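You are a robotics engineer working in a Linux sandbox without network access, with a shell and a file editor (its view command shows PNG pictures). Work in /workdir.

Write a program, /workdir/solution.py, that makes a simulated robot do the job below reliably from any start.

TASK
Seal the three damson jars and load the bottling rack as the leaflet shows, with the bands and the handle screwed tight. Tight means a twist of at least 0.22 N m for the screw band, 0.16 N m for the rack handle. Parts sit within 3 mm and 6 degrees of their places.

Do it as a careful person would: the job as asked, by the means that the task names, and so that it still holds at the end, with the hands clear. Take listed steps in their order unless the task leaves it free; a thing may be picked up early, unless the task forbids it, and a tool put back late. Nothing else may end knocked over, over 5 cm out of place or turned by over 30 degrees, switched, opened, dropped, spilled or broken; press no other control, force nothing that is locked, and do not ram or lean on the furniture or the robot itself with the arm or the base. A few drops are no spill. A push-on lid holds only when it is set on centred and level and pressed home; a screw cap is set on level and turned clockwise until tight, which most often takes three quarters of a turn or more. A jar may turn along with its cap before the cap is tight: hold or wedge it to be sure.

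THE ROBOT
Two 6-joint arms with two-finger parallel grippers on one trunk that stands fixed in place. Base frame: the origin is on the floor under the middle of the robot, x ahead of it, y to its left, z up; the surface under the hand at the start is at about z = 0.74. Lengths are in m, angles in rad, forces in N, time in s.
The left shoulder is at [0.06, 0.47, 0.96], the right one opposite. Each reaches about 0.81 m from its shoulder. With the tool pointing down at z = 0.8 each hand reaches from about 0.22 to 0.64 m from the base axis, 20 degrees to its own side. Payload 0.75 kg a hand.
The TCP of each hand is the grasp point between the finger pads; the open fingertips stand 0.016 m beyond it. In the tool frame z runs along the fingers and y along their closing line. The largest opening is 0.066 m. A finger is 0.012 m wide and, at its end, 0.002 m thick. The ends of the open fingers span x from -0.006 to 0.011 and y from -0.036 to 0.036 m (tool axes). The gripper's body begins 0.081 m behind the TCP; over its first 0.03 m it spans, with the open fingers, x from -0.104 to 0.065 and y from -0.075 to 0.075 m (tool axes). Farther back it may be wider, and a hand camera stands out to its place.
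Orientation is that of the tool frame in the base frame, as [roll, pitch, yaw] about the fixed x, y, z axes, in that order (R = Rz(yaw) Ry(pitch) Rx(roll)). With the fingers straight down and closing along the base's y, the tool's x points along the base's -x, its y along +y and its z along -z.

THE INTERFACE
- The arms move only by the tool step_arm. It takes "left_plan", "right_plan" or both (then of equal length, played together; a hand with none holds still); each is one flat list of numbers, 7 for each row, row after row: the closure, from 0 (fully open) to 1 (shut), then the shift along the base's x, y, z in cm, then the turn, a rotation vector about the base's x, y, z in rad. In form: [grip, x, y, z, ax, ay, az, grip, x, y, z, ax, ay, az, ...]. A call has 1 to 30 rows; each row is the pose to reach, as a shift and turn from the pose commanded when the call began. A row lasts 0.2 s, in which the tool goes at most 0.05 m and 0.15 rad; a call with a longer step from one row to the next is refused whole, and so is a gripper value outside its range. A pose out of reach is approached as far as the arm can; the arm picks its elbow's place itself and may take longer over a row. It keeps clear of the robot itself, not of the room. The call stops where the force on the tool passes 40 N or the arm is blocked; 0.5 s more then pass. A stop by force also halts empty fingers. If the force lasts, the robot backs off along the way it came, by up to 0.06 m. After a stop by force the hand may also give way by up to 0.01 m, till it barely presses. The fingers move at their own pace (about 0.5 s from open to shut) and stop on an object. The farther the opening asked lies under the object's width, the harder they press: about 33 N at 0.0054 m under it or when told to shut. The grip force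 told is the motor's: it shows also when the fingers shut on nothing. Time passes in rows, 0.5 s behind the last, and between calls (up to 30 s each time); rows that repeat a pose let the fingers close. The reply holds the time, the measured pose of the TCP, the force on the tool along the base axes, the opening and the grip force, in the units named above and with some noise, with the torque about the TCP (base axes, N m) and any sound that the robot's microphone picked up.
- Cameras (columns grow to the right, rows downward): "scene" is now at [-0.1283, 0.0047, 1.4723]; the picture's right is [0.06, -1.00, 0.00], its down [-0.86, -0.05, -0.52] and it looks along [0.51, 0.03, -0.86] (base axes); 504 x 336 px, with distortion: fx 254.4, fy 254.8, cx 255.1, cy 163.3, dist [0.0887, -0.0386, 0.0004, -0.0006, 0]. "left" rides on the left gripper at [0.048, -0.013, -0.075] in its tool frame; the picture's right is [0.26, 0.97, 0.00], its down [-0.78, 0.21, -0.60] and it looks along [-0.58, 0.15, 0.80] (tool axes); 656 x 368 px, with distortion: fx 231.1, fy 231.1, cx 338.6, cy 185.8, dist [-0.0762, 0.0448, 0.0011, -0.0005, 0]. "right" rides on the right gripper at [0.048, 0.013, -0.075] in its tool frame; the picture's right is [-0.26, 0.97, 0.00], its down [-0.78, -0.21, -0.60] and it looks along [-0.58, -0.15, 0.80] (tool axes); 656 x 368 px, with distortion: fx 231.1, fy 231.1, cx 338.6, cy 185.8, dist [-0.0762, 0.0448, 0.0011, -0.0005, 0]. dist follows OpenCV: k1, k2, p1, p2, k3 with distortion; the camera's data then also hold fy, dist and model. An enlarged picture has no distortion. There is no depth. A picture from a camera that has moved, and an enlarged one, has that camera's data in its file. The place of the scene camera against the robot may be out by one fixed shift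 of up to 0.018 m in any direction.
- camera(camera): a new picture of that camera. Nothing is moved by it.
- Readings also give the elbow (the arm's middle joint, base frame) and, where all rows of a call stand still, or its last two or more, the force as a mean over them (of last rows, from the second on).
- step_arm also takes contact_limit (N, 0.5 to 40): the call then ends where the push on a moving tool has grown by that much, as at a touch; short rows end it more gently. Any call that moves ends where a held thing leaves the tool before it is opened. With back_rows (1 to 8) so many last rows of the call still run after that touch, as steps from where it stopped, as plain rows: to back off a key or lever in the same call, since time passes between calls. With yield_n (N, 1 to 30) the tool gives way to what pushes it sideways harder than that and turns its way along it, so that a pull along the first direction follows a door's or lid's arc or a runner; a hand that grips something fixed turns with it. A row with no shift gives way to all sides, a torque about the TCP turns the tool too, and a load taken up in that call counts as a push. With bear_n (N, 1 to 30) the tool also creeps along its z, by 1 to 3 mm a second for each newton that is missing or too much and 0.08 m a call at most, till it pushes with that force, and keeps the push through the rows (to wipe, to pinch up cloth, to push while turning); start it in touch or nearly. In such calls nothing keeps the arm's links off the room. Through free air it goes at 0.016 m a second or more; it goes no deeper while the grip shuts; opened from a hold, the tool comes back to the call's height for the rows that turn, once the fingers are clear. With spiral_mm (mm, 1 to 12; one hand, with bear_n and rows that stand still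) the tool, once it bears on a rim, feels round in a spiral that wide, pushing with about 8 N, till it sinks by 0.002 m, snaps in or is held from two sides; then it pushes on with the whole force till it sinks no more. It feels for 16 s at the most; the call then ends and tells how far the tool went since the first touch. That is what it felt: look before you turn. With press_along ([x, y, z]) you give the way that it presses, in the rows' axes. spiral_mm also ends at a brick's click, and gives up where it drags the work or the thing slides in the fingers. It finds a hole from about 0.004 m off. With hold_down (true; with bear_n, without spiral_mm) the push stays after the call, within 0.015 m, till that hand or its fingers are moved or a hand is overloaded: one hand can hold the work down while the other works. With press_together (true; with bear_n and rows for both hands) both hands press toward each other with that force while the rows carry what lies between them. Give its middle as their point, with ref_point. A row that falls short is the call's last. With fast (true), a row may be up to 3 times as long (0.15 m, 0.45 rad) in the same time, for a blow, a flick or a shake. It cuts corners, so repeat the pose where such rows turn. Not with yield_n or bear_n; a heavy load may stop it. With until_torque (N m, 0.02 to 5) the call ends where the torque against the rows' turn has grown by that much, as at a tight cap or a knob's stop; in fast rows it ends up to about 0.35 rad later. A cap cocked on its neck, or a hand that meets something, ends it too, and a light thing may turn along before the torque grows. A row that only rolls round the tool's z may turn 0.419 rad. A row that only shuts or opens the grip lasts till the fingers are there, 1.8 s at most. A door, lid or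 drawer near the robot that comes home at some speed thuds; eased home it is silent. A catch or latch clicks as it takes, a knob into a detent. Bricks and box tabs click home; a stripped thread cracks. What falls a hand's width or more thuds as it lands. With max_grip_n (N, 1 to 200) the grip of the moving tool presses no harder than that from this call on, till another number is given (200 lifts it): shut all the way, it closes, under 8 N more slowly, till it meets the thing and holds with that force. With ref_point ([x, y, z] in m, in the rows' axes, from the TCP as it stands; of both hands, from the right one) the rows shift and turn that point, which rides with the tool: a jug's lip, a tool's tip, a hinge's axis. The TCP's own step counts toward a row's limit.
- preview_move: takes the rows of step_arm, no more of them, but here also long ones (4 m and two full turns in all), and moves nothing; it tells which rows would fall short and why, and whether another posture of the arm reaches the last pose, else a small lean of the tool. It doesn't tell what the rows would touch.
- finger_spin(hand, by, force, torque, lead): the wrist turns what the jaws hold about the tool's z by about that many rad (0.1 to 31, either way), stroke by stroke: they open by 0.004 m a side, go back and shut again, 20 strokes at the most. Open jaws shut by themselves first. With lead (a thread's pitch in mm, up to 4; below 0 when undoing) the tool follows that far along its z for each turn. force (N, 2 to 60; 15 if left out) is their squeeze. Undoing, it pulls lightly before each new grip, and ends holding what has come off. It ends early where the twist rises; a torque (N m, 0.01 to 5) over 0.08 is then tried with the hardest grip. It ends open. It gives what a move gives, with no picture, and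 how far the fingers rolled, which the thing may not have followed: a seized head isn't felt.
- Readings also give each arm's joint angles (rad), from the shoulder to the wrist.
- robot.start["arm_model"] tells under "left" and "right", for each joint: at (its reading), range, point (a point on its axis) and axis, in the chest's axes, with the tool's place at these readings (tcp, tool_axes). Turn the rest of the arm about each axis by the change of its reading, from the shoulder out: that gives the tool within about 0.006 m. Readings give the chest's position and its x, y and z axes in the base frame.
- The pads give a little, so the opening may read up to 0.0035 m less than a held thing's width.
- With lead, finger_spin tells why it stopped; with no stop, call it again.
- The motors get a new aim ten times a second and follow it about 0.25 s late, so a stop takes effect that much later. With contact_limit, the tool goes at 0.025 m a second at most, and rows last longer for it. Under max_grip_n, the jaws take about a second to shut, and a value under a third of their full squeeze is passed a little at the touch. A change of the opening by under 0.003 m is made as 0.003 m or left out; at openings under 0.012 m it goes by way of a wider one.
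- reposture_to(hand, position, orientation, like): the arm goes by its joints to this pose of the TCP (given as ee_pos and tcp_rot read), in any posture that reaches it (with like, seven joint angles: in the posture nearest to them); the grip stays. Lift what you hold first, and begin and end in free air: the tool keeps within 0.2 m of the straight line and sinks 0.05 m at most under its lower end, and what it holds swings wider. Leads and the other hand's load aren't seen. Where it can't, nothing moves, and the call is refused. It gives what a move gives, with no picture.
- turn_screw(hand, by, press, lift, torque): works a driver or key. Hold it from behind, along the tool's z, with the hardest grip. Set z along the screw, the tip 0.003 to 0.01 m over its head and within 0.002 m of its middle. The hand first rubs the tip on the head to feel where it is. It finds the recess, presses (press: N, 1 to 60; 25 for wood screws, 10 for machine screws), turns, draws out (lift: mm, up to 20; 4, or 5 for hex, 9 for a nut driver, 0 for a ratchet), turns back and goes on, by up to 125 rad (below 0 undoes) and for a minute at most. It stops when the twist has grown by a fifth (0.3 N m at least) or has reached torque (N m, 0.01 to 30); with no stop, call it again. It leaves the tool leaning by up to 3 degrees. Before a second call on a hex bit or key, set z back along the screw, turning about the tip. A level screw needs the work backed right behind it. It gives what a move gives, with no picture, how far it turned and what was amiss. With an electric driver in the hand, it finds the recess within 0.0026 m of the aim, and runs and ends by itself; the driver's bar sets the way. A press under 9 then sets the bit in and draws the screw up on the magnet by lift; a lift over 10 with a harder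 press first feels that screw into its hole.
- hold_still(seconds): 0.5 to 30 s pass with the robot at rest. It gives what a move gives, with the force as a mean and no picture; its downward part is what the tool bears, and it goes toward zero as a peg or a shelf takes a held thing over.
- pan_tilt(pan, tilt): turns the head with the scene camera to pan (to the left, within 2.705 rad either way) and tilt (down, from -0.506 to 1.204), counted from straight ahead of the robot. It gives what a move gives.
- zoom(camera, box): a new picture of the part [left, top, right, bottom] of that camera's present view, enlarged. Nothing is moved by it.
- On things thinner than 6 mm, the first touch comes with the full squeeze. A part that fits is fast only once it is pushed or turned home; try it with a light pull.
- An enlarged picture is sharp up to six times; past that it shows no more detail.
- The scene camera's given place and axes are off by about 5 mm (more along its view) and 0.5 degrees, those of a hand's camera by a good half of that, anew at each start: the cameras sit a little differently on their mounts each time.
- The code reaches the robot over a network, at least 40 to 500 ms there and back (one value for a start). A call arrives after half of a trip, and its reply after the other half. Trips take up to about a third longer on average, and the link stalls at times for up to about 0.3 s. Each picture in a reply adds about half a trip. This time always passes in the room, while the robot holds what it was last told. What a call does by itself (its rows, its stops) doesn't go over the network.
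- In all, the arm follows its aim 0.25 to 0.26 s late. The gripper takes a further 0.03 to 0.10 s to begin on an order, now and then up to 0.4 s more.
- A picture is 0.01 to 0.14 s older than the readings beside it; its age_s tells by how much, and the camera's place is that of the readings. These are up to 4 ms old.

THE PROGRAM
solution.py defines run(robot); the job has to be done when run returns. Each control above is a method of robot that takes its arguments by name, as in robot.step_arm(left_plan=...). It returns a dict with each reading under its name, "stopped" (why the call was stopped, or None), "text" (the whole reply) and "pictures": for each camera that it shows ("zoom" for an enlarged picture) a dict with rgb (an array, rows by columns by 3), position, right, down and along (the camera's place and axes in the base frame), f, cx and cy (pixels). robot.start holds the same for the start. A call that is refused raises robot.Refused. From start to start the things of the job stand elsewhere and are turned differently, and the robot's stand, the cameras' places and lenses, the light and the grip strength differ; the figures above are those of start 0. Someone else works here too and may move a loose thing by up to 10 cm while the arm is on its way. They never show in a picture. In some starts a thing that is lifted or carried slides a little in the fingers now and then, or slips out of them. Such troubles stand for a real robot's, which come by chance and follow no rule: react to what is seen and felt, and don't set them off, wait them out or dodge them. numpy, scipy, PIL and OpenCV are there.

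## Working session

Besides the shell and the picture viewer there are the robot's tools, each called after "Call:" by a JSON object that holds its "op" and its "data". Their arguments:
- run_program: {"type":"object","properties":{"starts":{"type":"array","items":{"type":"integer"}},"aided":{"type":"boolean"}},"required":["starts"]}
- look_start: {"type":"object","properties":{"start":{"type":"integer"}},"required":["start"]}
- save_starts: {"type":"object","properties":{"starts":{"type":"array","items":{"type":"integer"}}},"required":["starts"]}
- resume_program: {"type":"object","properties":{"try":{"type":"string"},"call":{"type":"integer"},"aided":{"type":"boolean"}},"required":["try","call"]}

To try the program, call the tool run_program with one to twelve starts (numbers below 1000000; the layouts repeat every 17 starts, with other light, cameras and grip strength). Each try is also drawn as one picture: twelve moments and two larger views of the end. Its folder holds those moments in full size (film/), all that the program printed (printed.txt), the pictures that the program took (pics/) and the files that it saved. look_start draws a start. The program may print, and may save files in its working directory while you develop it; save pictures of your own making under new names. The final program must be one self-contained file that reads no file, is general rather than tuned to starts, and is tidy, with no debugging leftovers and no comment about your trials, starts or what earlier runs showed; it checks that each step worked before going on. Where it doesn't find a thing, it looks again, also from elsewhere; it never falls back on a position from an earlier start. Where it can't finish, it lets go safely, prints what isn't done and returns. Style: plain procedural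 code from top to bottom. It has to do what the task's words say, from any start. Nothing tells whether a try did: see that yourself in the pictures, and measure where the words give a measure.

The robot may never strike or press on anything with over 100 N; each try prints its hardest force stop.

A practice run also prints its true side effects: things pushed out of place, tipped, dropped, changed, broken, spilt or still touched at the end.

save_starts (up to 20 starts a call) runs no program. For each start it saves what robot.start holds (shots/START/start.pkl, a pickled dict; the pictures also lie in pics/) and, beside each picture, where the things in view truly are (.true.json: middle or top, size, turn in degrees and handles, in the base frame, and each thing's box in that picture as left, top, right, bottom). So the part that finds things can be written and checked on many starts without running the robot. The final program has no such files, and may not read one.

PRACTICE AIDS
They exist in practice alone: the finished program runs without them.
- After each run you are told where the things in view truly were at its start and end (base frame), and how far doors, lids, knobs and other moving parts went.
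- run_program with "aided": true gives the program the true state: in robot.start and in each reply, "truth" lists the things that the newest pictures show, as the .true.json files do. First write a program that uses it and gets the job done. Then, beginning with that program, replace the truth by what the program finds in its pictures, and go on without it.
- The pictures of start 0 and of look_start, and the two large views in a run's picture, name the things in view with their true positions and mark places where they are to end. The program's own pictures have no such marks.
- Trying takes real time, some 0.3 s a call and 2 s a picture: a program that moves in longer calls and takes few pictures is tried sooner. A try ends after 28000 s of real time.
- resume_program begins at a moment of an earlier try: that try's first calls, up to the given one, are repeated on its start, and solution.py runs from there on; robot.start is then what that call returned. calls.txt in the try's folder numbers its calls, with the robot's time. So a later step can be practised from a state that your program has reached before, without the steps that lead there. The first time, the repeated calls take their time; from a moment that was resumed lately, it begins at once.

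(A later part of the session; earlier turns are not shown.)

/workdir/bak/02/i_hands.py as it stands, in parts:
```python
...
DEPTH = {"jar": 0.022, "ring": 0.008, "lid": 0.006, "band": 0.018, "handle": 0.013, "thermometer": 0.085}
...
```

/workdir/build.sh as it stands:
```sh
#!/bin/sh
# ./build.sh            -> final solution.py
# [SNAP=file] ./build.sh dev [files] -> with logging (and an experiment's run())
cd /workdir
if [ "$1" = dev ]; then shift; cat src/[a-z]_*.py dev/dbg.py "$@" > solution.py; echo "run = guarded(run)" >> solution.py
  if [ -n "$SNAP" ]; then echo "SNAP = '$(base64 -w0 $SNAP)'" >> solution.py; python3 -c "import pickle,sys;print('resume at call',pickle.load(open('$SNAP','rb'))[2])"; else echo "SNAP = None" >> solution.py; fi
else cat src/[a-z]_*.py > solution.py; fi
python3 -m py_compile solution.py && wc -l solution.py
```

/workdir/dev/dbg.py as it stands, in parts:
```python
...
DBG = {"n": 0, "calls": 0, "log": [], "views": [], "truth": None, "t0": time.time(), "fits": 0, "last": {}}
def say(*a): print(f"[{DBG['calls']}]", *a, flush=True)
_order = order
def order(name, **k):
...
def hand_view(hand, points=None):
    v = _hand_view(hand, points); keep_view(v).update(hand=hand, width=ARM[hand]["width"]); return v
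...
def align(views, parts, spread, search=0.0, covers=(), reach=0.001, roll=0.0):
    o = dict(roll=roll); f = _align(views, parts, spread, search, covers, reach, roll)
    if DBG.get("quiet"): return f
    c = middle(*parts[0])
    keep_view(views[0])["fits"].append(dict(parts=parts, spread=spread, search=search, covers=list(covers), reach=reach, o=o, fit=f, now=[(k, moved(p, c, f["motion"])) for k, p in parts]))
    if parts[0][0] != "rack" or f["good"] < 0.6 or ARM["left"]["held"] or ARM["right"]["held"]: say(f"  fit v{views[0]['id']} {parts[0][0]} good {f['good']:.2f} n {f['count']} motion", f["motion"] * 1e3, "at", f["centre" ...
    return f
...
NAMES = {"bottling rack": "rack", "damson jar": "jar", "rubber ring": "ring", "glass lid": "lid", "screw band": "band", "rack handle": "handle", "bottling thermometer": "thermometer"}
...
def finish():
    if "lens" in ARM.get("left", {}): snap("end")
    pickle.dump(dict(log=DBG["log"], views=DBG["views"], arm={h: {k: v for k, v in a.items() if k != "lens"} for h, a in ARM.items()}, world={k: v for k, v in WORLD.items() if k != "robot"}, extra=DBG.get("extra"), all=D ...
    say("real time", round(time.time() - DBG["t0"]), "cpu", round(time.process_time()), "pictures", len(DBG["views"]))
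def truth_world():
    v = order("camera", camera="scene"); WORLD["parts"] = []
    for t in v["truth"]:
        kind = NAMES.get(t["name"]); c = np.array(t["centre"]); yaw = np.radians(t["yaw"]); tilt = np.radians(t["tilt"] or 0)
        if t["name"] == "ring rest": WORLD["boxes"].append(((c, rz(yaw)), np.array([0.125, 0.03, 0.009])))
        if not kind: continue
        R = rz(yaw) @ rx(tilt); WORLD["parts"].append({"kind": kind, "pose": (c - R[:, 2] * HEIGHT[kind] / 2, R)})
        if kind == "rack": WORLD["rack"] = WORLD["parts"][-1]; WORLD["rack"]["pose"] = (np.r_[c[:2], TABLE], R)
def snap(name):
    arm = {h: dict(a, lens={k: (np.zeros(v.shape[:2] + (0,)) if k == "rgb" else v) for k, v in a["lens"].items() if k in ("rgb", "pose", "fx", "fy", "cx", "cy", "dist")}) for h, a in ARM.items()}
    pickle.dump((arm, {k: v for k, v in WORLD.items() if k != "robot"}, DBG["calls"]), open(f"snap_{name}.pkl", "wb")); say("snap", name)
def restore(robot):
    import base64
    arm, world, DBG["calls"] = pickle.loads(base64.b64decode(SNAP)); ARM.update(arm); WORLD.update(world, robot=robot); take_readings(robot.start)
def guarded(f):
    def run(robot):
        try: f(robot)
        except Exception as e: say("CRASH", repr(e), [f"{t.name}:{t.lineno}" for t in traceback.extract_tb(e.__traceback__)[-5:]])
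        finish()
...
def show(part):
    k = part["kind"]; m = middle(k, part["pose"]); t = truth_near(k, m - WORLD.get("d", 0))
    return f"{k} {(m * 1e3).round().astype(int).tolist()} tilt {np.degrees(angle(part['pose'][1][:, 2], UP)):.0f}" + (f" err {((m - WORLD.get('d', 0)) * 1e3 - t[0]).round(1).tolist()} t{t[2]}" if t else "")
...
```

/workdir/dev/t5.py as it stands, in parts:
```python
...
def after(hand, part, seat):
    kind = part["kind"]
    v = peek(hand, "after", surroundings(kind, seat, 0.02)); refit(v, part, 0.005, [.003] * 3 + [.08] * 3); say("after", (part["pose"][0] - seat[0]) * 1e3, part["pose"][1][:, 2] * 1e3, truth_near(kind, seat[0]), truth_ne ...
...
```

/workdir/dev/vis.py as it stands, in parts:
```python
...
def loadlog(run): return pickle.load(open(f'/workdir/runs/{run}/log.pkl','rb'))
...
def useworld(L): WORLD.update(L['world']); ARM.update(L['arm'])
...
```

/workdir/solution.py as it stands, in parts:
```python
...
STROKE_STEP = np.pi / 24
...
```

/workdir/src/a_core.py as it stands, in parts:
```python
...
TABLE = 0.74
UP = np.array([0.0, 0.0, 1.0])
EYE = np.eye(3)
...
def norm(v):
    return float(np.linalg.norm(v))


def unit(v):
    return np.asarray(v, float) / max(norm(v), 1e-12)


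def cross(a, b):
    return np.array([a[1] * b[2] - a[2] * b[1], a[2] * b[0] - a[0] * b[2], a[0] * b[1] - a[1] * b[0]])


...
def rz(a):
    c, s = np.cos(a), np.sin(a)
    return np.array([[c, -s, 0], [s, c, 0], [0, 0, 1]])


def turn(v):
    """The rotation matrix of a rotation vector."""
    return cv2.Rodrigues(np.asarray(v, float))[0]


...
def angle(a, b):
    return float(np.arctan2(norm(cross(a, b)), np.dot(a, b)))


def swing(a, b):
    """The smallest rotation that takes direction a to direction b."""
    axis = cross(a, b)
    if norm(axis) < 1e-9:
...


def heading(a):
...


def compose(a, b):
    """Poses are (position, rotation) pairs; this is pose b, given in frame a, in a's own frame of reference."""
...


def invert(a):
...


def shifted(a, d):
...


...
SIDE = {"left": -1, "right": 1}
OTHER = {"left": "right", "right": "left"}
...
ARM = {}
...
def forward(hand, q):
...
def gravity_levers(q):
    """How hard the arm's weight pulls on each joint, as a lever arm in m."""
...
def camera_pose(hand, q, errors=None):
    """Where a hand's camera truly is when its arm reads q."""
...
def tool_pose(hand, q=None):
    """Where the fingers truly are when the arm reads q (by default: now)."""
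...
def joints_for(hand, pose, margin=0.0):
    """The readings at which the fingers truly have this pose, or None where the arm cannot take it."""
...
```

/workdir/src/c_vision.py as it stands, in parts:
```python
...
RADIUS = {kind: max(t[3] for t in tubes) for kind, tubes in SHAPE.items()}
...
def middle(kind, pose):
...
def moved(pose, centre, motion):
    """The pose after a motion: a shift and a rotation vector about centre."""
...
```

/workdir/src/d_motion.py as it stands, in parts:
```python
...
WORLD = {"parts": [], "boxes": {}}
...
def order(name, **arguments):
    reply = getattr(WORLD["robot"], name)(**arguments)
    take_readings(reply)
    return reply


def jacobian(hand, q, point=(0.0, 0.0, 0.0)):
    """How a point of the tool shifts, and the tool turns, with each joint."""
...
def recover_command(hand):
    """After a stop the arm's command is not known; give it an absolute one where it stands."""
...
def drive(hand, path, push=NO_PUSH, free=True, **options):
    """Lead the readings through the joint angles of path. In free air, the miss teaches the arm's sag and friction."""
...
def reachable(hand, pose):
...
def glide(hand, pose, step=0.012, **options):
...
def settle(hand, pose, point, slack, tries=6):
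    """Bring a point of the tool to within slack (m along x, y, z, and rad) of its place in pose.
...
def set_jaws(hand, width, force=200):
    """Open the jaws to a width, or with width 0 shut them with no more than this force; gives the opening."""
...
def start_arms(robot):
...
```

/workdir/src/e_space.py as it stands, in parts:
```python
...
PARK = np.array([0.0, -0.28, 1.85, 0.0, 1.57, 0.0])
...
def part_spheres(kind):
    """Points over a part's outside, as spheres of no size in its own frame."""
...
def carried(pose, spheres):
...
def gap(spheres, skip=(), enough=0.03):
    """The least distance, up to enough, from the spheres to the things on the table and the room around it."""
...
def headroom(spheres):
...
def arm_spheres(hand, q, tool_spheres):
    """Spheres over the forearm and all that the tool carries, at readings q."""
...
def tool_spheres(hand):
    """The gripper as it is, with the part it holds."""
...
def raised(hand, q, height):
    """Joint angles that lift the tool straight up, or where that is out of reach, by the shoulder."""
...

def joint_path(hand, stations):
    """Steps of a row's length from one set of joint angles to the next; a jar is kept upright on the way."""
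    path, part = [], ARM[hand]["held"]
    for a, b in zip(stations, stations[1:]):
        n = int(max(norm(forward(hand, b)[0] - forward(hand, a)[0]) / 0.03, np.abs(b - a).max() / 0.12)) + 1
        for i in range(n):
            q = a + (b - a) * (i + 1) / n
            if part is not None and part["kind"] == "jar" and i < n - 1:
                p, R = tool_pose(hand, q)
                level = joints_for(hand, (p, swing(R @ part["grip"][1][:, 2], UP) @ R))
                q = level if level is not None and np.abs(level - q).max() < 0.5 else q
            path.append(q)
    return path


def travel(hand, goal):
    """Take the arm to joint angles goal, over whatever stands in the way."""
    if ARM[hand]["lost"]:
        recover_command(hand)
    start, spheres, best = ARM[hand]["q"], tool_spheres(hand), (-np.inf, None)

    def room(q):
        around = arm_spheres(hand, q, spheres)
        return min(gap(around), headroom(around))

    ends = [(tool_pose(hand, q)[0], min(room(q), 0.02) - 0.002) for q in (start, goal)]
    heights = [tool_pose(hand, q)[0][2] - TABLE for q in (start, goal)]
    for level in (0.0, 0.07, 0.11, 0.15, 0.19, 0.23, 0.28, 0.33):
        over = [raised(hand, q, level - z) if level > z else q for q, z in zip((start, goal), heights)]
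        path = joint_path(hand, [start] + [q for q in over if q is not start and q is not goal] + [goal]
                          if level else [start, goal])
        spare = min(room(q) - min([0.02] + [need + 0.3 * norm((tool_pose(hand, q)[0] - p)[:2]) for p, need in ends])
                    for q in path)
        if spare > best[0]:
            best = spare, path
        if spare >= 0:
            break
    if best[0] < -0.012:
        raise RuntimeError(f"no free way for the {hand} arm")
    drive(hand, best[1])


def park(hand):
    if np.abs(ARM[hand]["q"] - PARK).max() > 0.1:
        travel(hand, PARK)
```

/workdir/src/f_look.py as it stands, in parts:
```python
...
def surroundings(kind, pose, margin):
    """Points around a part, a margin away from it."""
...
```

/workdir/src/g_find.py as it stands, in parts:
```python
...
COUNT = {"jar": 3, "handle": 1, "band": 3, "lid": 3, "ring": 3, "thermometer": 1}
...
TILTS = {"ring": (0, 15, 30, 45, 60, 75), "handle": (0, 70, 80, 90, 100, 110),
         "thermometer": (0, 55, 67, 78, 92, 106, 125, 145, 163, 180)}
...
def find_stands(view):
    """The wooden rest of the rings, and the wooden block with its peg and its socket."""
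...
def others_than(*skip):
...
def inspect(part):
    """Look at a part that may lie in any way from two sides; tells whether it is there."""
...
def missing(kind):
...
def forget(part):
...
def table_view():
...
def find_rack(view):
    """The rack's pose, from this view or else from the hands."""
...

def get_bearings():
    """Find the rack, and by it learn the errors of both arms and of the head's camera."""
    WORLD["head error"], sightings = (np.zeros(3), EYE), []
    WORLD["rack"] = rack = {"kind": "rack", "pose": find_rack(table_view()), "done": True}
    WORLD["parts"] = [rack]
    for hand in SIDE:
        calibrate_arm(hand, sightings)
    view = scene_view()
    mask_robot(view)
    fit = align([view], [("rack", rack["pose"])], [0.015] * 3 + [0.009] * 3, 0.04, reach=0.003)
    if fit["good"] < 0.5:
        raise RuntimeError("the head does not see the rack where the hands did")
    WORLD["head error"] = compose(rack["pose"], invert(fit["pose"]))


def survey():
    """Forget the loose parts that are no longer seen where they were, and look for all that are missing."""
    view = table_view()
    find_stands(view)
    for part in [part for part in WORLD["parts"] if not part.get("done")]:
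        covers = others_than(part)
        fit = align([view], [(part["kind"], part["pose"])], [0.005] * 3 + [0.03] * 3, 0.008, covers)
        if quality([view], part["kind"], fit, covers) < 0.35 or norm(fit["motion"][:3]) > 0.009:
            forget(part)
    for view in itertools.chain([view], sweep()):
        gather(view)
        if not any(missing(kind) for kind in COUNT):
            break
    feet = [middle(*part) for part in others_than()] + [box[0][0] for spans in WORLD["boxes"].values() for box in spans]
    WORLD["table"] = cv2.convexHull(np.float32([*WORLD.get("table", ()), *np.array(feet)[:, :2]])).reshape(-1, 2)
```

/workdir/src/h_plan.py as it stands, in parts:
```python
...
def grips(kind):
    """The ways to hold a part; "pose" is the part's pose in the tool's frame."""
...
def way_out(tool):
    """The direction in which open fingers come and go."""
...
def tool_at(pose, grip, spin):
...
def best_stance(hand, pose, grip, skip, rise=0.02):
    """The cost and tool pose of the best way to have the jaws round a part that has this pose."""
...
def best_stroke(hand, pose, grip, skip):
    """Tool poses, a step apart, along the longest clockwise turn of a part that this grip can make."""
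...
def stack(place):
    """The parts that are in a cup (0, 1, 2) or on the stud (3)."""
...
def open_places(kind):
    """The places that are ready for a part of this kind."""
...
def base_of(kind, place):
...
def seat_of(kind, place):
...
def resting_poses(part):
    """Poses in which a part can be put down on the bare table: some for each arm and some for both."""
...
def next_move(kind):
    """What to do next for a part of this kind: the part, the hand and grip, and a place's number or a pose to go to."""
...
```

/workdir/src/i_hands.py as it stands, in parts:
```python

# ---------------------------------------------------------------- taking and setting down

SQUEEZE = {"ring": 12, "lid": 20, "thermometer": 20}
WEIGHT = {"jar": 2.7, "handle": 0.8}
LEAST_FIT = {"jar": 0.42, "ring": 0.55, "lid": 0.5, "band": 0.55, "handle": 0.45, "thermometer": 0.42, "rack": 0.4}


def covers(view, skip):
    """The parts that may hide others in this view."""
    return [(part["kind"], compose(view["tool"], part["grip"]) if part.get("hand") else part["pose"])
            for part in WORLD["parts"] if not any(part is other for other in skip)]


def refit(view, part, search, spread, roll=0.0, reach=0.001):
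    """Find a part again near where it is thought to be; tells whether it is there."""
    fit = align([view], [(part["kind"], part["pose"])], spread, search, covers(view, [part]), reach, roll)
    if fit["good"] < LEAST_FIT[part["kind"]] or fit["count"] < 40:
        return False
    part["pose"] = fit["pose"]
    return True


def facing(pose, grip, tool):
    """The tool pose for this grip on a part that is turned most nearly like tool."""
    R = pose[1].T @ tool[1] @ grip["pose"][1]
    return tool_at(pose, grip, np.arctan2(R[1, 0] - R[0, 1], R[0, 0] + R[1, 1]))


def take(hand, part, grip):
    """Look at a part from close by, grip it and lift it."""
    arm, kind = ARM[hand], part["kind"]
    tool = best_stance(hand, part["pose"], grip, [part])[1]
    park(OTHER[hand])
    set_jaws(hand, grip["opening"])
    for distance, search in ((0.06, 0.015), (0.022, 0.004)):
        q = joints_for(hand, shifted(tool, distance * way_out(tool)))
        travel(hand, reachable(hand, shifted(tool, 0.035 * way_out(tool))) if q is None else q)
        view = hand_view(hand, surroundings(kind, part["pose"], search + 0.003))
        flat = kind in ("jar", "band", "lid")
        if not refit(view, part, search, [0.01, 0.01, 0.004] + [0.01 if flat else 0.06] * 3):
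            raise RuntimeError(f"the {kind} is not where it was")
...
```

```bash
cd /workdir && cat > tmp/q1.py <<'EOF'
exec(open('/workdir/dev/vis.py').read())
for run in ('019_start42','018_start42'):
  L=loadlog(run); useworld(L); log=L['log']; h='right'
  for a,b in list(zip(log,log[1:]))[-22:]:
    if a['name']!='step_arm' or h+'_plan' not in a['args']: continue
    q=a['arm'][h]['q']; aim=b['arm'][h]['aim']; r=a['r']; W=np.r_[r[h+'_wrist_force'],r[h+'_wrist_torque']]; J=jacobian(h,q); tau=J.T@W
    print(a['n'],'lag',((aim-q)*1e3).round(1),'tau',tau.round(2),'Mz',(W[3:]@forward(h,q)[1][:,2]).round(2))
EOF
python3 tmp/q1.py
```

```text
218 lag [ 6.  -4.2 -0.3  4.3  0.   3.5] tau [-0.96 -1.34  0.41 -0.33  0.76 -0.01] Mz -0.01
219 lag [ 4.9 -4.4 -0.   5.8 -1.   6.4] tau [-0.56 -3.41 -1.47 -0.37  0.35 -0.06] Mz -0.06
220 lag [ 3.5 -4.9  0.9  7.5 -2.3  3.9] tau [-0.37 -3.67 -2.03 -0.28  0.06 -0.06] Mz -0.06
221 lag [ 4.  -6.2  3.2  8.5 -4.9  7.6] tau [-0.82 -4.45 -2.25 -0.45  0.28 -0.05] Mz -0.05
222 lag [ 7.9 -4.8  2.5  5.7 -5.4  8.3] tau [-1.04 -2.68 -1.03 -0.6   0.4  -0.06] Mz -0.06
223 lag [ 7.6 -6.3  5.   7.3 -7.3  6.7] tau [-0.95 -3.78 -1.36 -0.54  0.71 -0.07] Mz -0.07
224 lag [ 8.4 -6.1  4.9  6.2 -6.7 11.8] tau [-1.2  -2.68 -0.58 -0.56  0.7  -0.08] Mz -0.08
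225 lag [ 6.4 -6.6  5.6 10.3 -7.4  4.1] tau [-0.69 -3.75 -1.96 -0.5   0.21 -0.04] Mz -0.04
226 lag [ 9.3 -1.3 -0.7  9.4 -2.8  1.3] tau [-1.1  -4.11 -2.78 -0.69 -0.21 -0.03] Mz -0.03
227 lag [ 7.2 -0.5 -2.  11.9 -2.6  3.8] tau [-1.08 -3.3  -1.   -0.75  0.7  -0.03] Mz -0.03
228 lag [ 5.8 -2.2  0.8 13.9 -6.4  8.7] tau [-0.64 -4.94 -2.51 -0.66  0.43 -0.06] Mz -0.06
229 lag [ 6.2 -1.6  0.  13.8 -5.4 10.6] tau [-1.88 -2.15 -0.05 -0.97  0.9  -0.12] Mz -0.12
230 lag [ 10.3  -2.3   3.6  12.  -10.3   9. ] tau [-1.55 -5.26 -3.38 -0.97 -0.11 -0.1 ] Mz -0.1
231 lag [ 9.9 -1.4  1.8 12.2 -7.6 25.9] tau [-1.16 -2.67 -0.01 -0.71  1.05 -0.31] Mz -0.31
232 lag [ 8.6 -1.8  1.2 16.  -6.9 29.3] tau [-1.73 -6.29 -3.29 -1.37  0.54 -0.36] Mz -0.36
233 lag [ 9.  -1.3  0.2 14.9 -6.5 40.9] tau [-1.02 -4.83 -2.61 -1.16  0.14 -0.56] Mz -0.56
211 lag [ 1.9 -8.2 -7.7  3.8  0.5 -9. ] tau [-0.17  0.84  2.05 -0.05  1.07  0.  ] Mz 0.0
212 lag [ -0.2 -26.4  -3.5   0.   -5.1  -1.9] tau [0.28 0.81 1.01 0.1  0.29 0.  ] Mz 0.0
213 lag [ -0.3 -20.   -2.1   1.   -5.8  -1. ] tau [-0.22  1.    1.86 -0.12  0.85 -0.02] Mz -0.02
214 lag [  0.8 -21.5  -3.5   0.7  -4.5   1.3] tau [-0.3   1.15  1.76 -0.09  0.73  0.  ] Mz 0.0
215 lag [  0.6 -24.4  -5.4   1.7  -4.7   1.8] tau [-0.22 -0.12 -0.13 -0.07 -0.01 -0.01] Mz -0.01
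216 lag [ -0.2 -26.2  -2.5  -0.9  -3.    2.4] tau [ 0.46 -0.3  -1.1   0.18 -0.55  0.02] Mz 0.02
217 lag [  0.6 -25.1  -4.8  -0.2   0.1   4.8] tau [-0.1  -0.29 -0.08  0.02 -0.1   0.05] Mz 0.05
218 lag [ 3.4  3.4  9.2  4.  -1.1  9. ] tau [-0.36 -6.07 -4.16 -0.33 -0.55 -0.1 ] Mz -0.1
219 lag [ 3.8  5.7  7.5  1.6 -0.9  6.3] tau [ 0.02 -7.86 -5.85 -0.13 -0.9  -0.08] Mz -0.08
220 lag [ 3.6  2.3 12.6  4.1 -5.4  7.7] tau [-0.16 -7.31 -5.38 -0.03 -0.84 -0.01] Mz -0.01
221 lag [ 3.5 16.6 16.7  4.1 -2.9 15. ] tau [-0.18 -8.04 -4.07 -0.38  0.12 -0.18] Mz -0.18
222 lag [ 3.4 16.9 15.2  0.6  0.3 13. ] tau [-0.1  -9.67 -6.99 -0.19 -1.03 -0.08] Mz -0.08
223 lag [ 0.8 17.  16.3  9.9 -0.6 12.6] tau [-0.18 -9.3  -5.14 -0.42 -0.08 -0.17] Mz -0.17
224 lag [ 2.5 18.5 14.4  3.3 -0.9 10.1] tau [-0.2  -8.43 -5.04 -0.27 -0.41 -0.13] Mz -0.13
225 lag [ 4.3  8.4 15.7  6.6 10.5  0.3] tau [-0.26 -6.99 -6.11 -0.19 -1.8   0.01] Mz 0.01
226 lag [ 3.4 28.6 22.   1.4 -8.7 13.8] tau [  0.27 -13.1   -8.63   0.16  -0.81  -0.2 ] Mz -0.2
227 lag [ 2.  30.1 18.6  0.9 -1.7 16.5] tau [  0.07 -13.36  -9.04   0.04  -0.99  -0.18] Mz -0.18
228 lag [ 0.8 28.1 23.2  0.8 -9.  11.1] tau [ -0.47 -14.03  -8.83   0.06  -0.76  -0.2 ] Mz -0.2
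229 lag [ 1.2 41.6 25.1  2.8 -1.2 21.6] tau [  0.17 -16.38 -10.84  -0.09  -1.2   -0.25] Mz -0.25
230 lag [ 2.2 49.6 11.   2.2  4.9 13.6] tau [ -0.58 -11.54  -6.4   -0.54   0.23  -0.12] Mz -0.12
231 lag [ 0.8 50.9  7.9  5.1 10.9  7.3] tau [ -0.31 -11.11  -5.97  -0.21   0.27  -0.08] Mz -0.08
232 lag [ 0.2 50.4  8.7  5.2 13.4 14.7] tau [  0.61 -13.32  -8.51  -0.1   -0.53  -0.27] Mz -0.27
```

```bash
cd /workdir && cat > tmp/q2.py <<'EOF'
exec(open('/workdir/dev/vis.py').read())
for runs in (('016_start42',),('017_start42',),('018_start42',),('019_start42',),('014_start35','014_start42','022_start84'),tuple(f'020_start{s}' for s in (51,53,54,55,56,57,58,60))):
  X=[];Y=[];G=[]
  for run in runs:
    L=loadlog(run); log=L['log']
    for a,b in list(zip(log,log[1:])):
      for h in SIDE:
        if a['name']!='step_arm' or h+'_plan' not in a['args'] or h not in a['arm'] or a['r']['stopped']: continue
        q=a['arm'][h]['q']; aim=b['arm'][h]['aim']; r=a['r']; W=np.r_[r[h+'_wrist_force'],r[h+'_wrist_torque']]; J=jacobian(h,q); X.append(aim-q); Y.append(J.T@W); G.append(gravity_levers(q))
  X,Y,G=map(np.array,(X,Y,G)); out=''
  for j in range(6):
    A=np.column_stack([X[:,j],G[:,j],np.ones(len(X))]); c=np.linalg.lstsq(A,Y[:,j],rcond=None)[0]; res=Y[:,j]-A@c; se=res.std()/np.sqrt(len(X))/(X[:,j]-A[:,1:]@np.linalg.lstsq(A[:,1:],X[:,j],rcond=None)[0]).std()
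    out+=f" | {-c[0]:.0f}+-{se:.0f} res {res.std():.2f}"
  print(runs[0],len(X),out)
EOF
python3 tmp/q2.py
```

```text
016_start42 58  | 74+-23 res 0.32 | 121+-32 res 1.39 | 147+-40 res 1.28 | 22+-9 res 0.14 | 37+-25 res 0.72 | 1+-1 res 0.02
017_start42 69  | 10+-32 res 0.29 | 132+-20 res 1.44 | 180+-46 res 1.50 | 25+-7 res 0.12 | 39+-19 res 0.57 | 6+-1 res 0.03
018_start42 22  | 51+-41 res 0.28 | 140+-17 res 1.45 | 225+-36 res 1.13 | 47+-18 res 0.15 | 20+-28 res 0.70 | 11+-2 res 0.05
019_start42 16  | 119+-40 res 0.32 | -177+-183 res 1.05 | 56+-124 res 1.08 | 25+-19 res 0.13 | -8+-43 res 0.35 | 14+-1 res 0.03
014_start35 123  | 10+-11 res 0.29 | 10+-8 res 0.75 | 92+-14 res 1.04 | 9+-3 res 0.11 | -4+-16 res 0.76 | -0+-1 res 0.02
020_start51 248  | 20+-8 res 0.30 | -11+-4 res 0.53 | 81+-10 res 1.06 | 1+-2 res 0.12 | -33+-11 res 0.73 | 0+-0 res 0.03
```

```bash
cd /workdir && cat dev/t6.py dev/t8.py; python3 - <<'EOF'
p='src/i_hands.py'
open(p,'w').write('''

# ---------------------------------------------------------------- taking and setting down

SQUEEZE = {"ring": 12, "lid": 20, "thermometer": 20}
WEIGHT = {"jar": 2.7, "handle": 0.8}
LEAST_FIT = {"jar": 0.38, "ring": 0.55, "lid": 0.5, "band": 0.5, "handle": 0.42, "thermometer": 0.42, "rack": 0.4}


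def refit(view, part, search, spread, reach=0.001):
    """Find a part again near where it is thought to be; tells whether it is there."""
    covers = [(other["kind"], compose(tool_pose(other["hand"]), other["grip"]) if other.get("hand") else other["pose"])
              for other in WORLD["parts"] if other is not part]
    fit = align([view], [(part["kind"], part["pose"])], spread, search, covers, reach)
    if fit["good"] < LEAST_FIT[part["kind"]] or fit["count"] < 40:
        return False
    if part is WORLD["rack"]:
        move_rack(fit["pose"])
    part["pose"] = fit["pose"]
    return True


def check_rack(hand):
    if not refit(hand_view(hand), WORLD["rack"], 0.01, [0.006, 0.006, 0.002, 0.004, 0.004, 0.03]):
        raise RuntimeError("the rack is not where it was")


def facing(pose, grip, tool):
    """The tool pose for this grip on a part that is turned most nearly like tool."""
    R = pose[1].T @ tool[1] @ grip["pose"][1]
    return tool_at(pose, grip, np.arctan2(R[1, 0] - R[0, 1], R[0, 0] + R[1, 1]))


def holds(hand, grip):
    """Whether the jaws have stopped at the width of this grip."""
    return max(0.0015, grip["width"] - 0.005) < ARM[hand]["width"] < grip["width"] + 0.003


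def grasp(hand, part, grip, tool, force):
    """Look at a part from close by and shut the jaws on it, the tool being turned about like tool.

    Gives the tool's pose just before they shut.
    """
    kind = part["kind"]
    sway = 0.06 if kind in TILTS else 0.01
    park(OTHER[hand])
    set_jaws(hand, grip["opening"])
    for distance, search in ((0.06, 0.015), (0.022, 0.004)):
        q = joints_for(hand, shifted(tool, distance * way_out(tool)))
        travel(hand, reachable(hand, shifted(tool, 0.035 * way_out(tool))) if q is None else q)
        view = hand_view(hand, surroundings(kind, part["pose"], search + 0.003))
        if not refit(view, part, search, [0.01, 0.01, 0.004, sway, sway, sway]):
            raise RuntimeError(f"the {kind} is not where it was")
        tool = facing(part["pose"], grip, tool)
    settle(hand, shifted(tool, 0.02 * way_out(tool)), grip["pad"], [0.0015, 0.0015, 0.003, 0.03], 3)
    glide(hand, shifted(tool, 0.002 * UP), 0.005)
    settle(hand, tool, grip["pad"], [0.0015, 0.0015, 0.001, 0.03], 3)
    tool = tool_pose(hand)
    set_jaws(hand, 0, force)
    if not holds(hand, grip):
        raise RuntimeError(f"the jaws have missed the {kind}")
    return tool


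def lift(hand):
    """Raise the held part straight up till it is free of what it was in or round."""
    arm = ARM[hand]
    kind, pose = arm["held"]["kind"], compose(tool_pose(hand), arm["held"]["grip"])
    points = np.vstack([carried(other[1], part_spheres(other[0])) for other in others_than()])[:, :3]
    near = points[np.linalg.norm((points - middle(kind, pose))[:, :2], axis=1) < RADIUS[kind] + 0.005]
    height = max(0.04, near[:, 2].max(initial=0) - TABLE - headroom(carried(pose, part_spheres(kind))) + 0.015)
    drive(hand, [raised(hand, arm["q"], z) for z in np.r_[0.003, 0.008, np.arange(0.015, height, 0.012), height]])


def take(hand, part, grip):
    """Grip a part and lift it; the jaws have centred it between them."""
    arm, kind = ARM[hand], part["kind"]
    tool = grasp(hand, part, grip, best_stance(hand, part["pose"], grip, [part])[1], SQUEEZE.get(kind, 200))
    p, R = compose(invert(tool), part["pose"])
    centre = p + R[:, 2] * ((grip["pad"] - p) @ R[:, 2])
    square = swing(R[:, 2], R[:, 2] * [1, 0, 1])
    part["grip"] = centre * [1, 0, 1] + grip["pose"][0] * [0, 1, 0] + square @ (p - centre), square @ R
    part["hold"], part["hand"], arm["held"], arm["weight"] = grip, hand, part, WEIGHT.get(kind, 0.2)
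    lift(hand)


def check_grip(hand, *points):
    """See how the part lies in the fingers, in a picture that also shows the points; gives that picture."""
    part = ARM[hand]["held"]
    view = hand_view(hand, np.vstack([surroundings(part["kind"], compose(tool_pose(hand), part["grip"]), 0.008), *points]))
    part["pose"] = compose(view["tool"], part["grip"])
    if part["kind"] == "jar":
        refit(view, part, 0.0, [0.001] * 3 + [0.02] * 3)
    elif not refit(view, part, 0.004, [0.003] * 3 + [0.08] * 3, 0.002):
        raise RuntimeError(f"the {part['kind']} is not in the fingers as it was")
    part["grip"] = compose(invert(view["tool"]), part["pose"])
    if not holds(hand, part["hold"]):
        raise RuntimeError(f"the {part['kind']} has slipped")
    return view


def tool_for(hand, pose, like):
    """The tool pose, turned about like this one, that brings the held part to a pose."""
    return facing(pose, {"pose": ARM[hand]["held"]["grip"]}, like)


def height_over(hand, pose):
    return compose(tool_pose(hand), ARM[hand]["held"]["grip"])[0][2] - pose[0][2]


def let_go(hand, opening):
    """Stop pressing, open the jaws and draw them away."""
    arm, tool = ARM[hand], tool_pose(hand)
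    if arm["held"]:
        arm["held"].update(pose=compose(tool, arm["held"]["grip"]), hand=None)
    arm["held"], arm["weight"] = None, 0.0
    drive(hand, [arm["q"]], free=False)
    set_jaws(hand, opening)
    glide(hand, shifted(tool, 0.035 * way_out(tool)), 0.007)


def put_down(hand, pose):
    """Lay the held part on the table, and see how it has come to rest."""
    part = ARM[hand]["held"]
    tool = best_stance(hand, pose, part["hold"], [part])[1]
    travel(hand, raised(hand, reachable(hand, tool), 0.05))
    check_grip(hand)
    tool = tool_for(hand, pose, tool)
    glide(hand, shifted(tool, 0.008 * UP))
    glide(hand, shifted(tool, -0.001 * UP), 0.002, free=False)
    let_go(hand, part["hold"]["opening"])
    view = hand_view(hand, surroundings(part["kind"], part["pose"], 0.02))
    if not refit(view, part, 0.006, [0.005] * 3 + [0.08] * 3) and not inspect(part):
        raise RuntimeError(f"the {part['kind']} has not stayed where it was put")
''')
open('src/j_steps.py','w').write('''

# ---------------------------------------------------------------- putting parts in their places

# How far (m) a part may be off its seat's middle and still go in.
PLAY = {"jar": 0.0013, "lid": 0.001, "band": 0.0015, "handle": 0.0007, "thermometer": 0.002}
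# Where it is tried, one after the other, in units of that play.
TRIES = [np.zeros(3)] * 2 + [r * heading(a) for r, n in ((1.1, 4), (2.0, 8)) for a in np.arange(n) * 2 * np.pi / n]


def look_over(hand, place):
    """Hold the part over its seat and see both; gives the tool pose that seats it."""
    part = ARM[hand]["held"]
    kind, base = part["kind"], base_of(part["kind"], place)
    tool = best_stance(hand, seat_of(kind, place), part["hold"], [part] + stack(place), DEPTH[kind] + 0.015)[1]
    if tool is None:
        raise RuntimeError(f"the {kind} cannot be brought to its place")
    aside = unit((tool[0] - camera_pose(hand, reachable(hand, tool))[0]) * [1, 1, 0])
    for least in sorted({max(0.115 + TABLE - seat_of(kind, place)[0][2], DEPTH[kind] + 0.03), DEPTH[kind] + 0.03})[::-1]:
        stations = [joints_for(hand, shifted(tool, out * aside + up * UP)) for up in (least, DEPTH[kind] + 0.012)
                    for out in (0.035, 0.02, 0.0, -0.02, -0.04)]
        travel(hand, next(q for q in stations + [reachable(hand, shifted(tool, (DEPTH[kind] + 0.012) * UP))] * 1
                          if q is not None and gap(arm_spheres(hand, q, tool_spheres(hand))) > 0.004))
        check_rack(hand)
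        view = check_grip(hand, surroundings(kind if base is WORLD["rack"] else base["kind"],
                                             seat_of(kind, place) if base is WORLD["rack"] else base["pose"], 0.01))
        refit(view, base, 0.003, [0.002, 0.002, 0.001, 0.004, 0.004, 0.01], 0.0007)
        tool = tool_for(hand, seat_of(kind, place), tool)
    return tool


def lower(hand, tool, seat):
    """Lower the held part into its seat; where it lands on the rim, lift it and try a little to the side."""
    part = ARM[hand]["held"]
    rim, play = DEPTH[part["kind"]], PLAY[part["kind"]]
    glide(hand, shifted(tool, (rim + 0.008) * UP))
    for offset in TRIES:
        aim = shifted(tool, play * offset)
        settle(hand, shifted(aim, (rim + 0.003) * UP), part["grip"][0], [0.0004, 0.0004, 0.0015, 0.02])
        glide(hand, shifted(aim, (rim - 0.006) * UP), 0.002, free=False)
        if height_over(hand, seat) < rim - 0.003:
            glide(hand, shifted(aim, -0.002 * UP), 0.003, free=False)
            if height_over(hand, seat) < 0.0025:
                return
        glide(hand, shifted(aim, (rim + 0.004) * UP), 0.004, free=False)
    raise RuntimeError(f"the {part['kind']} does not go into its place")


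def sits(hand, part, place):
    """Look whether a part that was let go sits level and centred in its place."""
    kind = part["kind"]
    check_rack(hand)
    part["pose"] = seat = seat_of(kind, place)
    sway = 0.005 if kind == "jar" else 0.08
    if not refit(hand_view(hand, surroundings(kind, seat, 0.015)), part, 0.005, [0.003] * 3 + [sway] * 3):
        raise RuntimeError(f"the {kind} is not seen in its place")
    off = part["pose"][0] - seat[0]
    return norm(off[:2]) < 0.003 and off[2] < 0.003 and angle(part["pose"][1][:, 2], UP) < 0.09


def put_in(hand, place):
    """Put the held part in its place, let go and check it."""
    part = ARM[hand]["held"]
    tool = look_over(hand, place)
    if part["kind"] == "ring":
        glide(hand, shifted(tool, 0.015 * UP))
        settle(hand, shifted(tool, (DEPTH["ring"] + 0.0018) * UP), part["grip"][0], [0.0003, 0.0003, 0.001, 0.02])
    else:
        lower(hand, tool, seat_of(part["kind"], place))
    let_go(hand, part["hold"]["opening"])
    if not sits(hand, part, place):
        raise RuntimeError(f"the {part['kind']} does not sit right")
    part.update(place=place, done=True)


# ---------------------------------------------------------------- screwing tight

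# The twist (N m) to stop at, which leaves a margin over the one asked for, and the grip (N) for running down the thread.
TIGHT = {"band": 0.42, "handle": 0.3}
RUNNING_GRIP = {"band": 200, "handle": 14}
BAND_THREAD = 10.8  # rad: more than a band turns before it meets the lid


def press(force):
    return np.r_[-force * UP, 0, 0, 0]


def twist(reply, hand, axis):
    """The torque that the part puts up against a clockwise turn."""
    return float(np.dot(reply[hand + "_wrist_torque"], axis))


def longest_stroke(part):
    """The hand, the grip and the tool poses for turning a seated part."""
    skip, pose = stack(part["place"]), (part["pose"][0], EYE)
    strokes = [(hand, grip, best_stroke(hand, pose, grip, skip)) for hand in SIDE for grip in grips(part["kind"])
               if 0 <= grip["lean"] < 0.8 and grip["cost"] < 1]
    best = max(strokes, key=lambda stroke: len(stroke[2]) * (1 - stroke[1]["lean"]))
    if len(best[2]) < 4:
        raise RuntimeError(f"the {part['kind']} cannot be turned")
    return best


def run_down(part, most):
    """Turn a part on by one stroke, of most rad at the most; gives how far, and whether the twist has risen."""
    hand, grip, tools = longest_stroke(part)
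    tool = grasp(hand, part, grip, tools[0], RUNNING_GRIP[part["kind"]])
    centre, turned, risen = part["pose"][0], 0.0, False
    for steps in np.array_split(np.arange(1, len(tools)), (len(tools) + 2) // 4):
        level = shifted(tool, (tool_pose(hand)[0] - tool[0]) * UP)
        path = [joints_for(hand, moved(level, centre, np.r_[0, 0, 0, -step * STROKE_STEP * UP])) for step in steps]
        if turned > most or risen or any(q is None for q in path):
            break
        risen = twist(drive(hand, path, press(4), free=False), hand, UP) > 0.12 + 0.3 * grip["lean"]
        turned = steps[-1] * STROKE_STEP
    let_go(hand, grip["opening"])
    return turned, risen


def tighten(part):
    """Turn a part on in small steps till its twist is reached; tells whether it was.

    A jar would turn along, so it is tilted towards the rack's middle till it wedges in its cup.
    """
    kind = part["kind"]
    hand, grip, tools = longest_stroke(part)
    pivot, tight = np.r_[part["pose"][0][:2], TABLE + 0.015], False
    inward = unit((WORLD["rack"]["pose"][0] - pivot) * [1, 1, 0])
    starts = tools[1:max(2, len(tools) - 7)]
    tool = grasp(hand, part, grip, max(starts, key=lambda tool: abs(rz(-0.3) @ tool[1][:, 1] @ inward)), 200)
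    pivot[:2] = part["pose"][0][:2]
    way = unit(rz(-0.3) @ tool[1][:, 1] * [1, 1, 0])
    hinge = cross(UP, way) * np.sign(way @ inward)

    def wrench(turned, tilt, force):
        pose = moved(tool, pivot, np.r_[0, 0, 0, -turned * UP])
        pose = moved(pose, pivot, np.r_[0.03 * np.sin(min(tilt, 0.12)) * UP, tilt * hinge])
        return twist(glide(hand, pose, 0.004, push=press(force), free=False), hand, turn(tilt * hinge) @ UP)

    tilts = np.radians(np.minimum(10.5 + 0.3 * np.arange(20), 15)) * (kind == "band")
    wrench(0.0, tilts[0], 8)
    for i, tilt in enumerate(tilts):
        turned = (i + 1) * (0.04 if kind == "band" else 0.02)
        tight = wrench(turned, tilt, 8) > TIGHT[kind]
        if tight:
            break
    wrench(turned - 0.03, 0.0, 0)
    let_go(hand, grip["opening"])
    return tight


def screw(part):
    """Screw a band or the handle down and tight."""
    left = BAND_THREAD if part["kind"] == "band" else 40.0
    for _ in range(16):
        turned, risen = run_down(part, left)
        left -= turned
        if risen or left < 0.2:
            if tighten(part):
                part["tight"] = True
                return
            left = max(left, 2.5)
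    raise RuntimeError(f"the {part['kind']} does not get tight")
''')
open('src/k_main.py','w').write('''

# ---------------------------------------------------------------- the job

STEPS = ("jar", "ring", "lid", "band", "handle", "thermometer")
MOST_FAILURES = 6


def back_off():
    """After something went wrong: get the hands clear, keeping hold of what is still in them."""
    for hand, arm in ARM.items():
        if arm["held"] and not holds(hand, arm["held"]["hold"]):
            forget(arm["held"])
            arm["held"], arm["weight"] = None, 0.0
        if not arm["held"] and arm["closure"] == 1:
            set_jaws(hand, arm["width"] + 0.012)
        if arm["lost"]:
            recover_command(hand)
        if arm["held"]:
            lift(hand)
        elif tool_pose(hand)[0][2] < TABLE + 0.2:
            drive(hand, [raised(hand, arm["q"], z) for z in (0.01, 0.025, 0.045)])


def empty_hands():
    for hand, arm in ARM.items():
        if arm["held"]:
            part = arm["held"]
            put_down(hand, min(resting_poses(part), key=lambda pose: best_stance(hand, pose, part["hold"], [part])[0]))


def slack(kind):
    """The parts of this kind that are in their places but still have to be screwed tight."""
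    return [part for part in WORLD["parts"] if part["kind"] == kind in TIGHT and part.get("done") and not part.get("tight")]


def load(kind):
    """Put all parts of a kind in their places; after a failure, look at everything anew and go on."""
    failures, in_doubt = 0, missing(kind)
    for _ in range(30):
        if not slack(kind) and not open_places(kind):
            return
        try:
            if in_doubt:
                back_off()
                survey()
                empty_hands()
                in_doubt = False
            if slack(kind):
                screw(slack(kind)[0])
                continue
            part, (hand, number), goal = next_move(kind)
            take(hand, part, grips(part["kind"])[number])
            (put_in if isinstance(goal, int) else put_down)(hand, goal)
        except RuntimeError as trouble:
            failures, in_doubt = failures + 1, True
            if failures > MOST_FAILURES:
                raise
            print(f"Trying again: {trouble}.")
    raise RuntimeError(f"the {kind} does not get to its place")


def run(robot):
    to_do = list(STEPS)
    try:
        start_arms(robot)
        order("pan_tilt", pan=0.08, tilt=0.9)
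        get_bearings()
        survey()
        while to_do:
            load(to_do[0])
            to_do.pop(0)
    except RuntimeError as trouble:
        print(f"Giving up: {trouble}. Not done: {', '.join(to_do)}.")
        back_off()
        empty_hands()
    for hand in SIDE:
        park(hand)
''')
p='src/g_find.py'; s=open(p).read()
s=s.replace('''def get_bearings():''','''def move_rack(pose):
    """Take the rack, with all that is on it, to have this pose."""
    change = compose(pose, invert(WORLD["rack"]["pose"]))
    for part in WORLD["parts"]:
        if part.get("done"):
            part["pose"] = compose(change, part["pose"])


def get_bearings():''')
s=s.replace('''    view = table_view()
    find_stands(view)
    for part in [part for part in WORLD["parts"] if not part.get("done")]:''','''    view, rack = table_view(), WORLD["rack"]
    fit = align([view], [("rack", rack["pose"])], [0.005, 0.005, 0.001, 0.002, 0.002, 0.03], 0.008, others_than(rack))
    if fit["good"] < 0.45 or norm(fit["motion"][:3]) > 0.005:
        p, R = find_rack(view)
        move_rack((p, max((R @ rz(k * 2 * np.pi / 3) for k in range(3)), key=lambda R: R[:, 0] @ rack["pose"][1][:, 0])))
    find_stands(view)
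    for part in [part for part in WORLD["parts"] if not part.get("done") and not part.get("hand")]:''')
open(p,'w').write(s)
p='src/e_space.py'; s=open(p).read()
s=s.replace('''def park(hand):
    if np.abs(ARM[hand]["q"] - PARK).max() > 0.1:
        travel(hand, PARK)''','''def park(hand):
    goal = upright(hand, PARK)
    if np.abs(ARM[hand]["q"] - goal).max() > 0.1:
        travel(hand, goal)''')
old=s[s.index("def joint_path"):s.index("def travel")]
s=s.replace(old,'''def upright(hand, q):
    """Joint angles like q at which a jar in the hand is upright."""
    part = ARM[hand]["held"]
    if part is None or part["kind"] != "jar":
        return q
    p, R = tool_pose(hand, q)
    level = joints_for(hand, (p, swing(R @ part["grip"][1][:, 2], UP) @ R))
    return level if level is not None and np.abs(level - q).max() < 1.0 else q


def joint_path(hand, stations):
    """Steps of a row's length from one set of joint angles to the next."""
    path = []
    for a, b in zip(stations, stations[1:]):
        n = int(max(norm(forward(hand, b)[0] - forward(hand, a)[0]) / 0.03, np.abs(b - a).max() / 0.12)) + 1
        path += [upright(hand, a + (b - a) * (i + 1) / n) for i in range(n)]
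    return path


''')
open(p,'w').write(s)
EOF
```

```text
def run(robot):
    WORLD["robot"] = robot; np.set_printoptions(precision=3)
    for h in SIDE: ARM[h] = dict(closure=1.0, sag=np.zeros(6), band=np.zeros(6), weight=2.5, held=None)
    take_readings(robot.start); h = "right"; a = ARM[h]; a["aim"] = np.array([0.685, 0.965, 0.7, -0.145, 0.785, 0.083])
    def ramp(d, n, e=0.0):
        q = a["q"].copy(); s = a["aim"].copy(); D = np.array([0, d, e, 0, -d - e, 0])
        r = send(h, [s + D * (i + 1) / n for i in range(n)])
        say("rate %.3f lever %.3f r %.3f" % (d / n / .2, gravity_levers(q)[1], norm((forward(h, q)[0] - SHOULDER[h])[:2])), "q", a["q"][1:3], "dq %.3f" % (a["q"][1] - q[1]), "err", (a["q"] - a["aim"])[1:3], "z %.3f" % r["right_ee_pos"][2], r["right_wrist_force"])
    for i in range(8): ramp(-0.012, 3)
    ramp(0.14, 8)
    for i in range(2): ramp(-0.04, 4)
    for i in range(4): ramp(-0.03, 2)
def run(robot):
    start_arms(robot)
    v = scene_view(); keep_view(v)["tag"] = "scene"; say("mosaic", v["rgb"].shape)
    keep_view(read_view(order("camera", camera="scene")["pictures"]["scene"]))["tag"] = "wide"
    truth_world(); S = []; WORLD["boxes"].append(((np.array([0.78, 0, 0.9]), EYE), np.array([0.08, 0.8, 0.17])))
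    WORLD["rack"]["pose"] = shifted(WORLD["rack"]["pose"], np.array([0.004, -0.004, 0]))
    for h in SIDE: calibrate_arm(h, S)
    for h in SIDE:
        for x in (0.27, 0.44, 0.61):
            target = np.array([x, 0.27 if h == "left" else -0.25, TABLE]); R0 = DOWN
            Q = viewpoints(h, target, 0.33, 0.15, 400)
            q = min(Q, key=lambda q: norm(turn_of(tool_pose(h, q)[1] @ DOWN.T) * [1, 0.6, 1.5]))
            travel(h, q)
            lens = dict(ARM[h]["lens"], pose=camera_pose(h, ARM[h]["q"]))
            for box in ([40, 0, 368, 184], [308, 0, 636, 184]):
                keep = zoom_box; globals()["zoom_box"] = lambda *a: box; v = hand_view(h, target[None]); globals()["zoom_box"] = keep; DBG["views"][-1]["tag"] = "over"
        park(h)
```

```bash
cd /workdir && python3 - <<'EOF'
p='src/j_steps.py'; s=open(p).read()
old=s[s.index("def look_over"):s.index("def lower(")]
new='''def hover(hand, tool, height):
    """Take the tool this high over a pose, and a little back so that its camera sees past the held part."""
    back = unit((tool[0] - camera_pose(hand, reachable(hand, tool))[0]) * [1, 1, 0])
    for up, out in itertools.product((height, height - 0.018), (-0.035, -0.02, 0.0, 0.02, 0.04)):
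        q = joints_for(hand, shifted(tool, out * back + up * UP))
        if q is not None and gap(arm_spheres(hand, q, tool_spheres(hand))) > 0.006:
            return travel(hand, q)
    raise RuntimeError(f"the {hand} arm cannot get over the place")


def look_over(hand, place):
    """Hold the part over its seat and see both; gives the tool pose that seats it."""
    part = ARM[hand]["held"]
    kind, base = part["kind"], base_of(part["kind"], place)
    tool = stance(hand, seat_of(kind, place), part["hold"], [part] + stack(place), DEPTH[kind] + 0.015)
    for height in (0.115 - SEAT[kind], DEPTH[kind] + 0.03)[base is not WORLD["rack"]:]:
        hover(hand, tool, height)
        check_rack(hand)
        target = (kind, seat_of(kind, place)) if base is WORLD["rack"] else (base["kind"], base["pose"])
        refit(check_grip(hand, surroundings(*target, 0.01)), base, 0.003, [0.002, 0.002, 0.001, 0.004, 0.004, 0.01], 0.0007)
        tool = tool_for(hand, seat_of(kind, place), tool)
    return tool


'''
s=s.replace(old,new); open(p,'w').write(s)
p='src/i_hands.py'; s=open(p).read()
s=s.replace('''def facing(''','''def stance(hand, pose, grip, skip, rise=0.02):
    tool = best_stance(hand, pose, grip, skip, rise)[1]
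    if tool is None:
        raise RuntimeError(f"the {hand} hand has no room there")
    return tool


def facing(''')
s=s.replace('best_stance(hand, part["pose"], grip, [part])[1], SQUEEZE','stance(hand, part["pose"], grip, [part]), SQUEEZE')
s=s.replace('tool = best_stance(hand, pose, part["hold"], [part])[1]\n    travel','tool = stance(hand, pose, part["hold"], [part])\n    travel')
open(p,'w').write(s)
p='src/d_motion.py'; s=open(p).read()
s=s.replace('''    reply = getattr(WORLD["robot"], name)(**arguments)
''','''    try:
        reply = getattr(WORLD["robot"], name)(**arguments)
    except WORLD["robot"].Refused as refusal:
        raise RuntimeError(f"{name} was refused: {refusal}") from None
''')
open(p,'w').write(s)
p='dev/dbg.py'; s=open(p).read()
s=s.replace('''def say(*a): print(f"[{DBG['calls']}]", *a, flush=True)''','''_print = print
def say(*a):
    with open("debug.txt", "a") as f: _print(f"[{DBG['calls']}]", *a, file=f)
def print(*a): say("PRINT", *a); _print(f"[{DBG['calls']}]", *[str(x)[:150] for x in a], flush=True)''')
s=s.replace('''except Exception as e: say("CRASH"''','''except Exception as e: print("CRASH"''')
old=s[s.index("def truth_world"):s.index("def snap(")]; s=s.replace(old,'')
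s=s.replace('''    say("real time", round''','''    print("done", "".join(p["kind"][0].upper() if p.get("tight") else p["kind"][0] for p in WORLD["parts"][1:] if p.get("done")), "t", DBG["last"].get("t"), "real", round''')
s=s.replace('''    if parts[0][0] != "rack" or f["good"] < 0.6 or ARM["left"]["held"] or ARM["right"]["held"]: say(''','''    if parts[0][0] != "rack" or f["good"] < 0.6 or "table" in WORLD: say(''')
s+='''
def wrap(name, before=None, after=None):
    f = globals()[name]
    def g(*a, **k):
        if before: before(*a, **k)
        r = f(*a, **k)
        if after: after(r, *a, **k)
        return r
    globals()[name] = g
def mark(*a, **k): DBG["snaps"] = DBG.get("snaps", 0) + 1; snap(f"{DBG['calls']}")
def truth_of(kind, p):
    T = [t for t in DBG.get("truth_now") or [] if NAMES.get(t["name"]) == kind and norm(np.array(t["centre"]) - p) < 0.06]
    t = min(T, key=lambda t: norm(np.array(t["centre"]) - p)) if T else None
    return f"{kind}:{(np.array(t['centre']) * 1e3).round().astype(int).tolist()} y{t['yaw']:.0f} t{t['tilt']}" if t else ""
def truths(part): return truth_of(part["kind"], middle(part["kind"], part["pose"])) + " " + (truth_of("jar", part["pose"][0] - 0.04 * UP) if BASE[part["kind"]] == "jar" else "")
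wrap("next_move", mark, lambda r, kind: say("PLAN", show(r[0]), r[1][0], "lean", round(np.degrees(grips(r[0]["kind"])[r[1][1]]["lean"])), "w", grips(r[0]["kind"])[r[1][1]]["width"], "->", r[2] if isinstance(r[2], int) else (r[2][0] * 1e3, r[2][1][:, 2])))
wrap("grasp", None, lambda r, hand, part, grip, tool, force: say("gripped", show(part), "width", ARM[hand]["width"], "force", DBG["last"][hand + "_grasp_force"], "off", (r[0] + r[1] @ grip["pad"] - compose(facing(part["pose"], grip, r), (grip["pad"], EYE))[0]) * 1e3, "moved", (tool_pose(hand)[0] - r[0]) * 1e3))
wrap("height_over", None, lambda r, hand, seat: say("  over", (compose(tool_pose(hand), ARM[hand]["held"]["grip"])[0] - seat[0]) * 1e3))
wrap("settle", None, lambda r, hand, pose, point, slack, *a: slack[0] < 0.001 and say("  settled %.1f" % r, (compose(tool_pose(hand), (point, EYE))[0] - compose(pose, (point, EYE))[0]) * 1e3))
wrap("sits", None, lambda r, hand, part, place: say("SITS", r, part["kind"], (part["pose"][0] - seat_of(part["kind"], place)[0]) * 1e3, "tilt %.1f" % np.degrees(angle(part["pose"][1][:, 2], UP)), truths(part)))
wrap("twist", None, lambda r, reply, hand, axis: say("  twist %.2f" % r, "roll lag %.0f" % ((ARM[hand]["aim"] - ARM[hand]["q"])[5] * 1e3), "z %.1f" % (tool_pose(hand)[0][2] * 1e3), "w", ARM[hand]["width"], *[truth_of(k, tool_pose(hand)[0] - dz * UP) for k, dz in (("band", 0), ("jar", .05), ("handle", .05), ("rack", .11))]))
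wrap("longest_stroke", mark, lambda r, part: say("STROKE", r[0], round(np.degrees(r[1]["lean"])), round(np.degrees(STROKE_STEP * (len(r[2]) - 1)))))
wrap("run_down", None, lambda r, part, most: say("RAN", round(np.degrees(r[0])), r[1]))
wrap("tighten", None, lambda r, part: say("TIGHT", r))
wrap("survey", lambda: say("SURVEY"), lambda r: say("surveyed, missing", {k: missing(k) for k in COUNT if missing(k)}))
if os.path.exists("debug.txt"): os.remove("debug.txt")
'''
open(p,'w').write(s)
open('dev/resume.py','w').write('''def run(robot):
    restore(robot)
    for kind in STEPS: load(kind)
    for hand in SIDE: park(hand)
''')
EOF
grep -n "aside = -unit" -A3 bak/03/src/i_hands.py; ./build.sh dev
```

```text
88:    aside = -unit(cross(tool[1][:, 1], UP)) * np.sign(cross(tool[1][:, 1], UP) @ tool[1][:, 0])
89-    for out, up in ((0.035, 0.03), (0.02, 0.03), (0.0, 0.03), (-0.02, 0.03), (0.0, 0.012)):
90-        q = joints_for(hand, shifted(tool, out * aside + (DEPTH[kind] + up) * UP))
91-        if q is not None and gap(arm_spheres(hand, q, tool_spheres(hand))) > 0.008:
2146 solution.py
```

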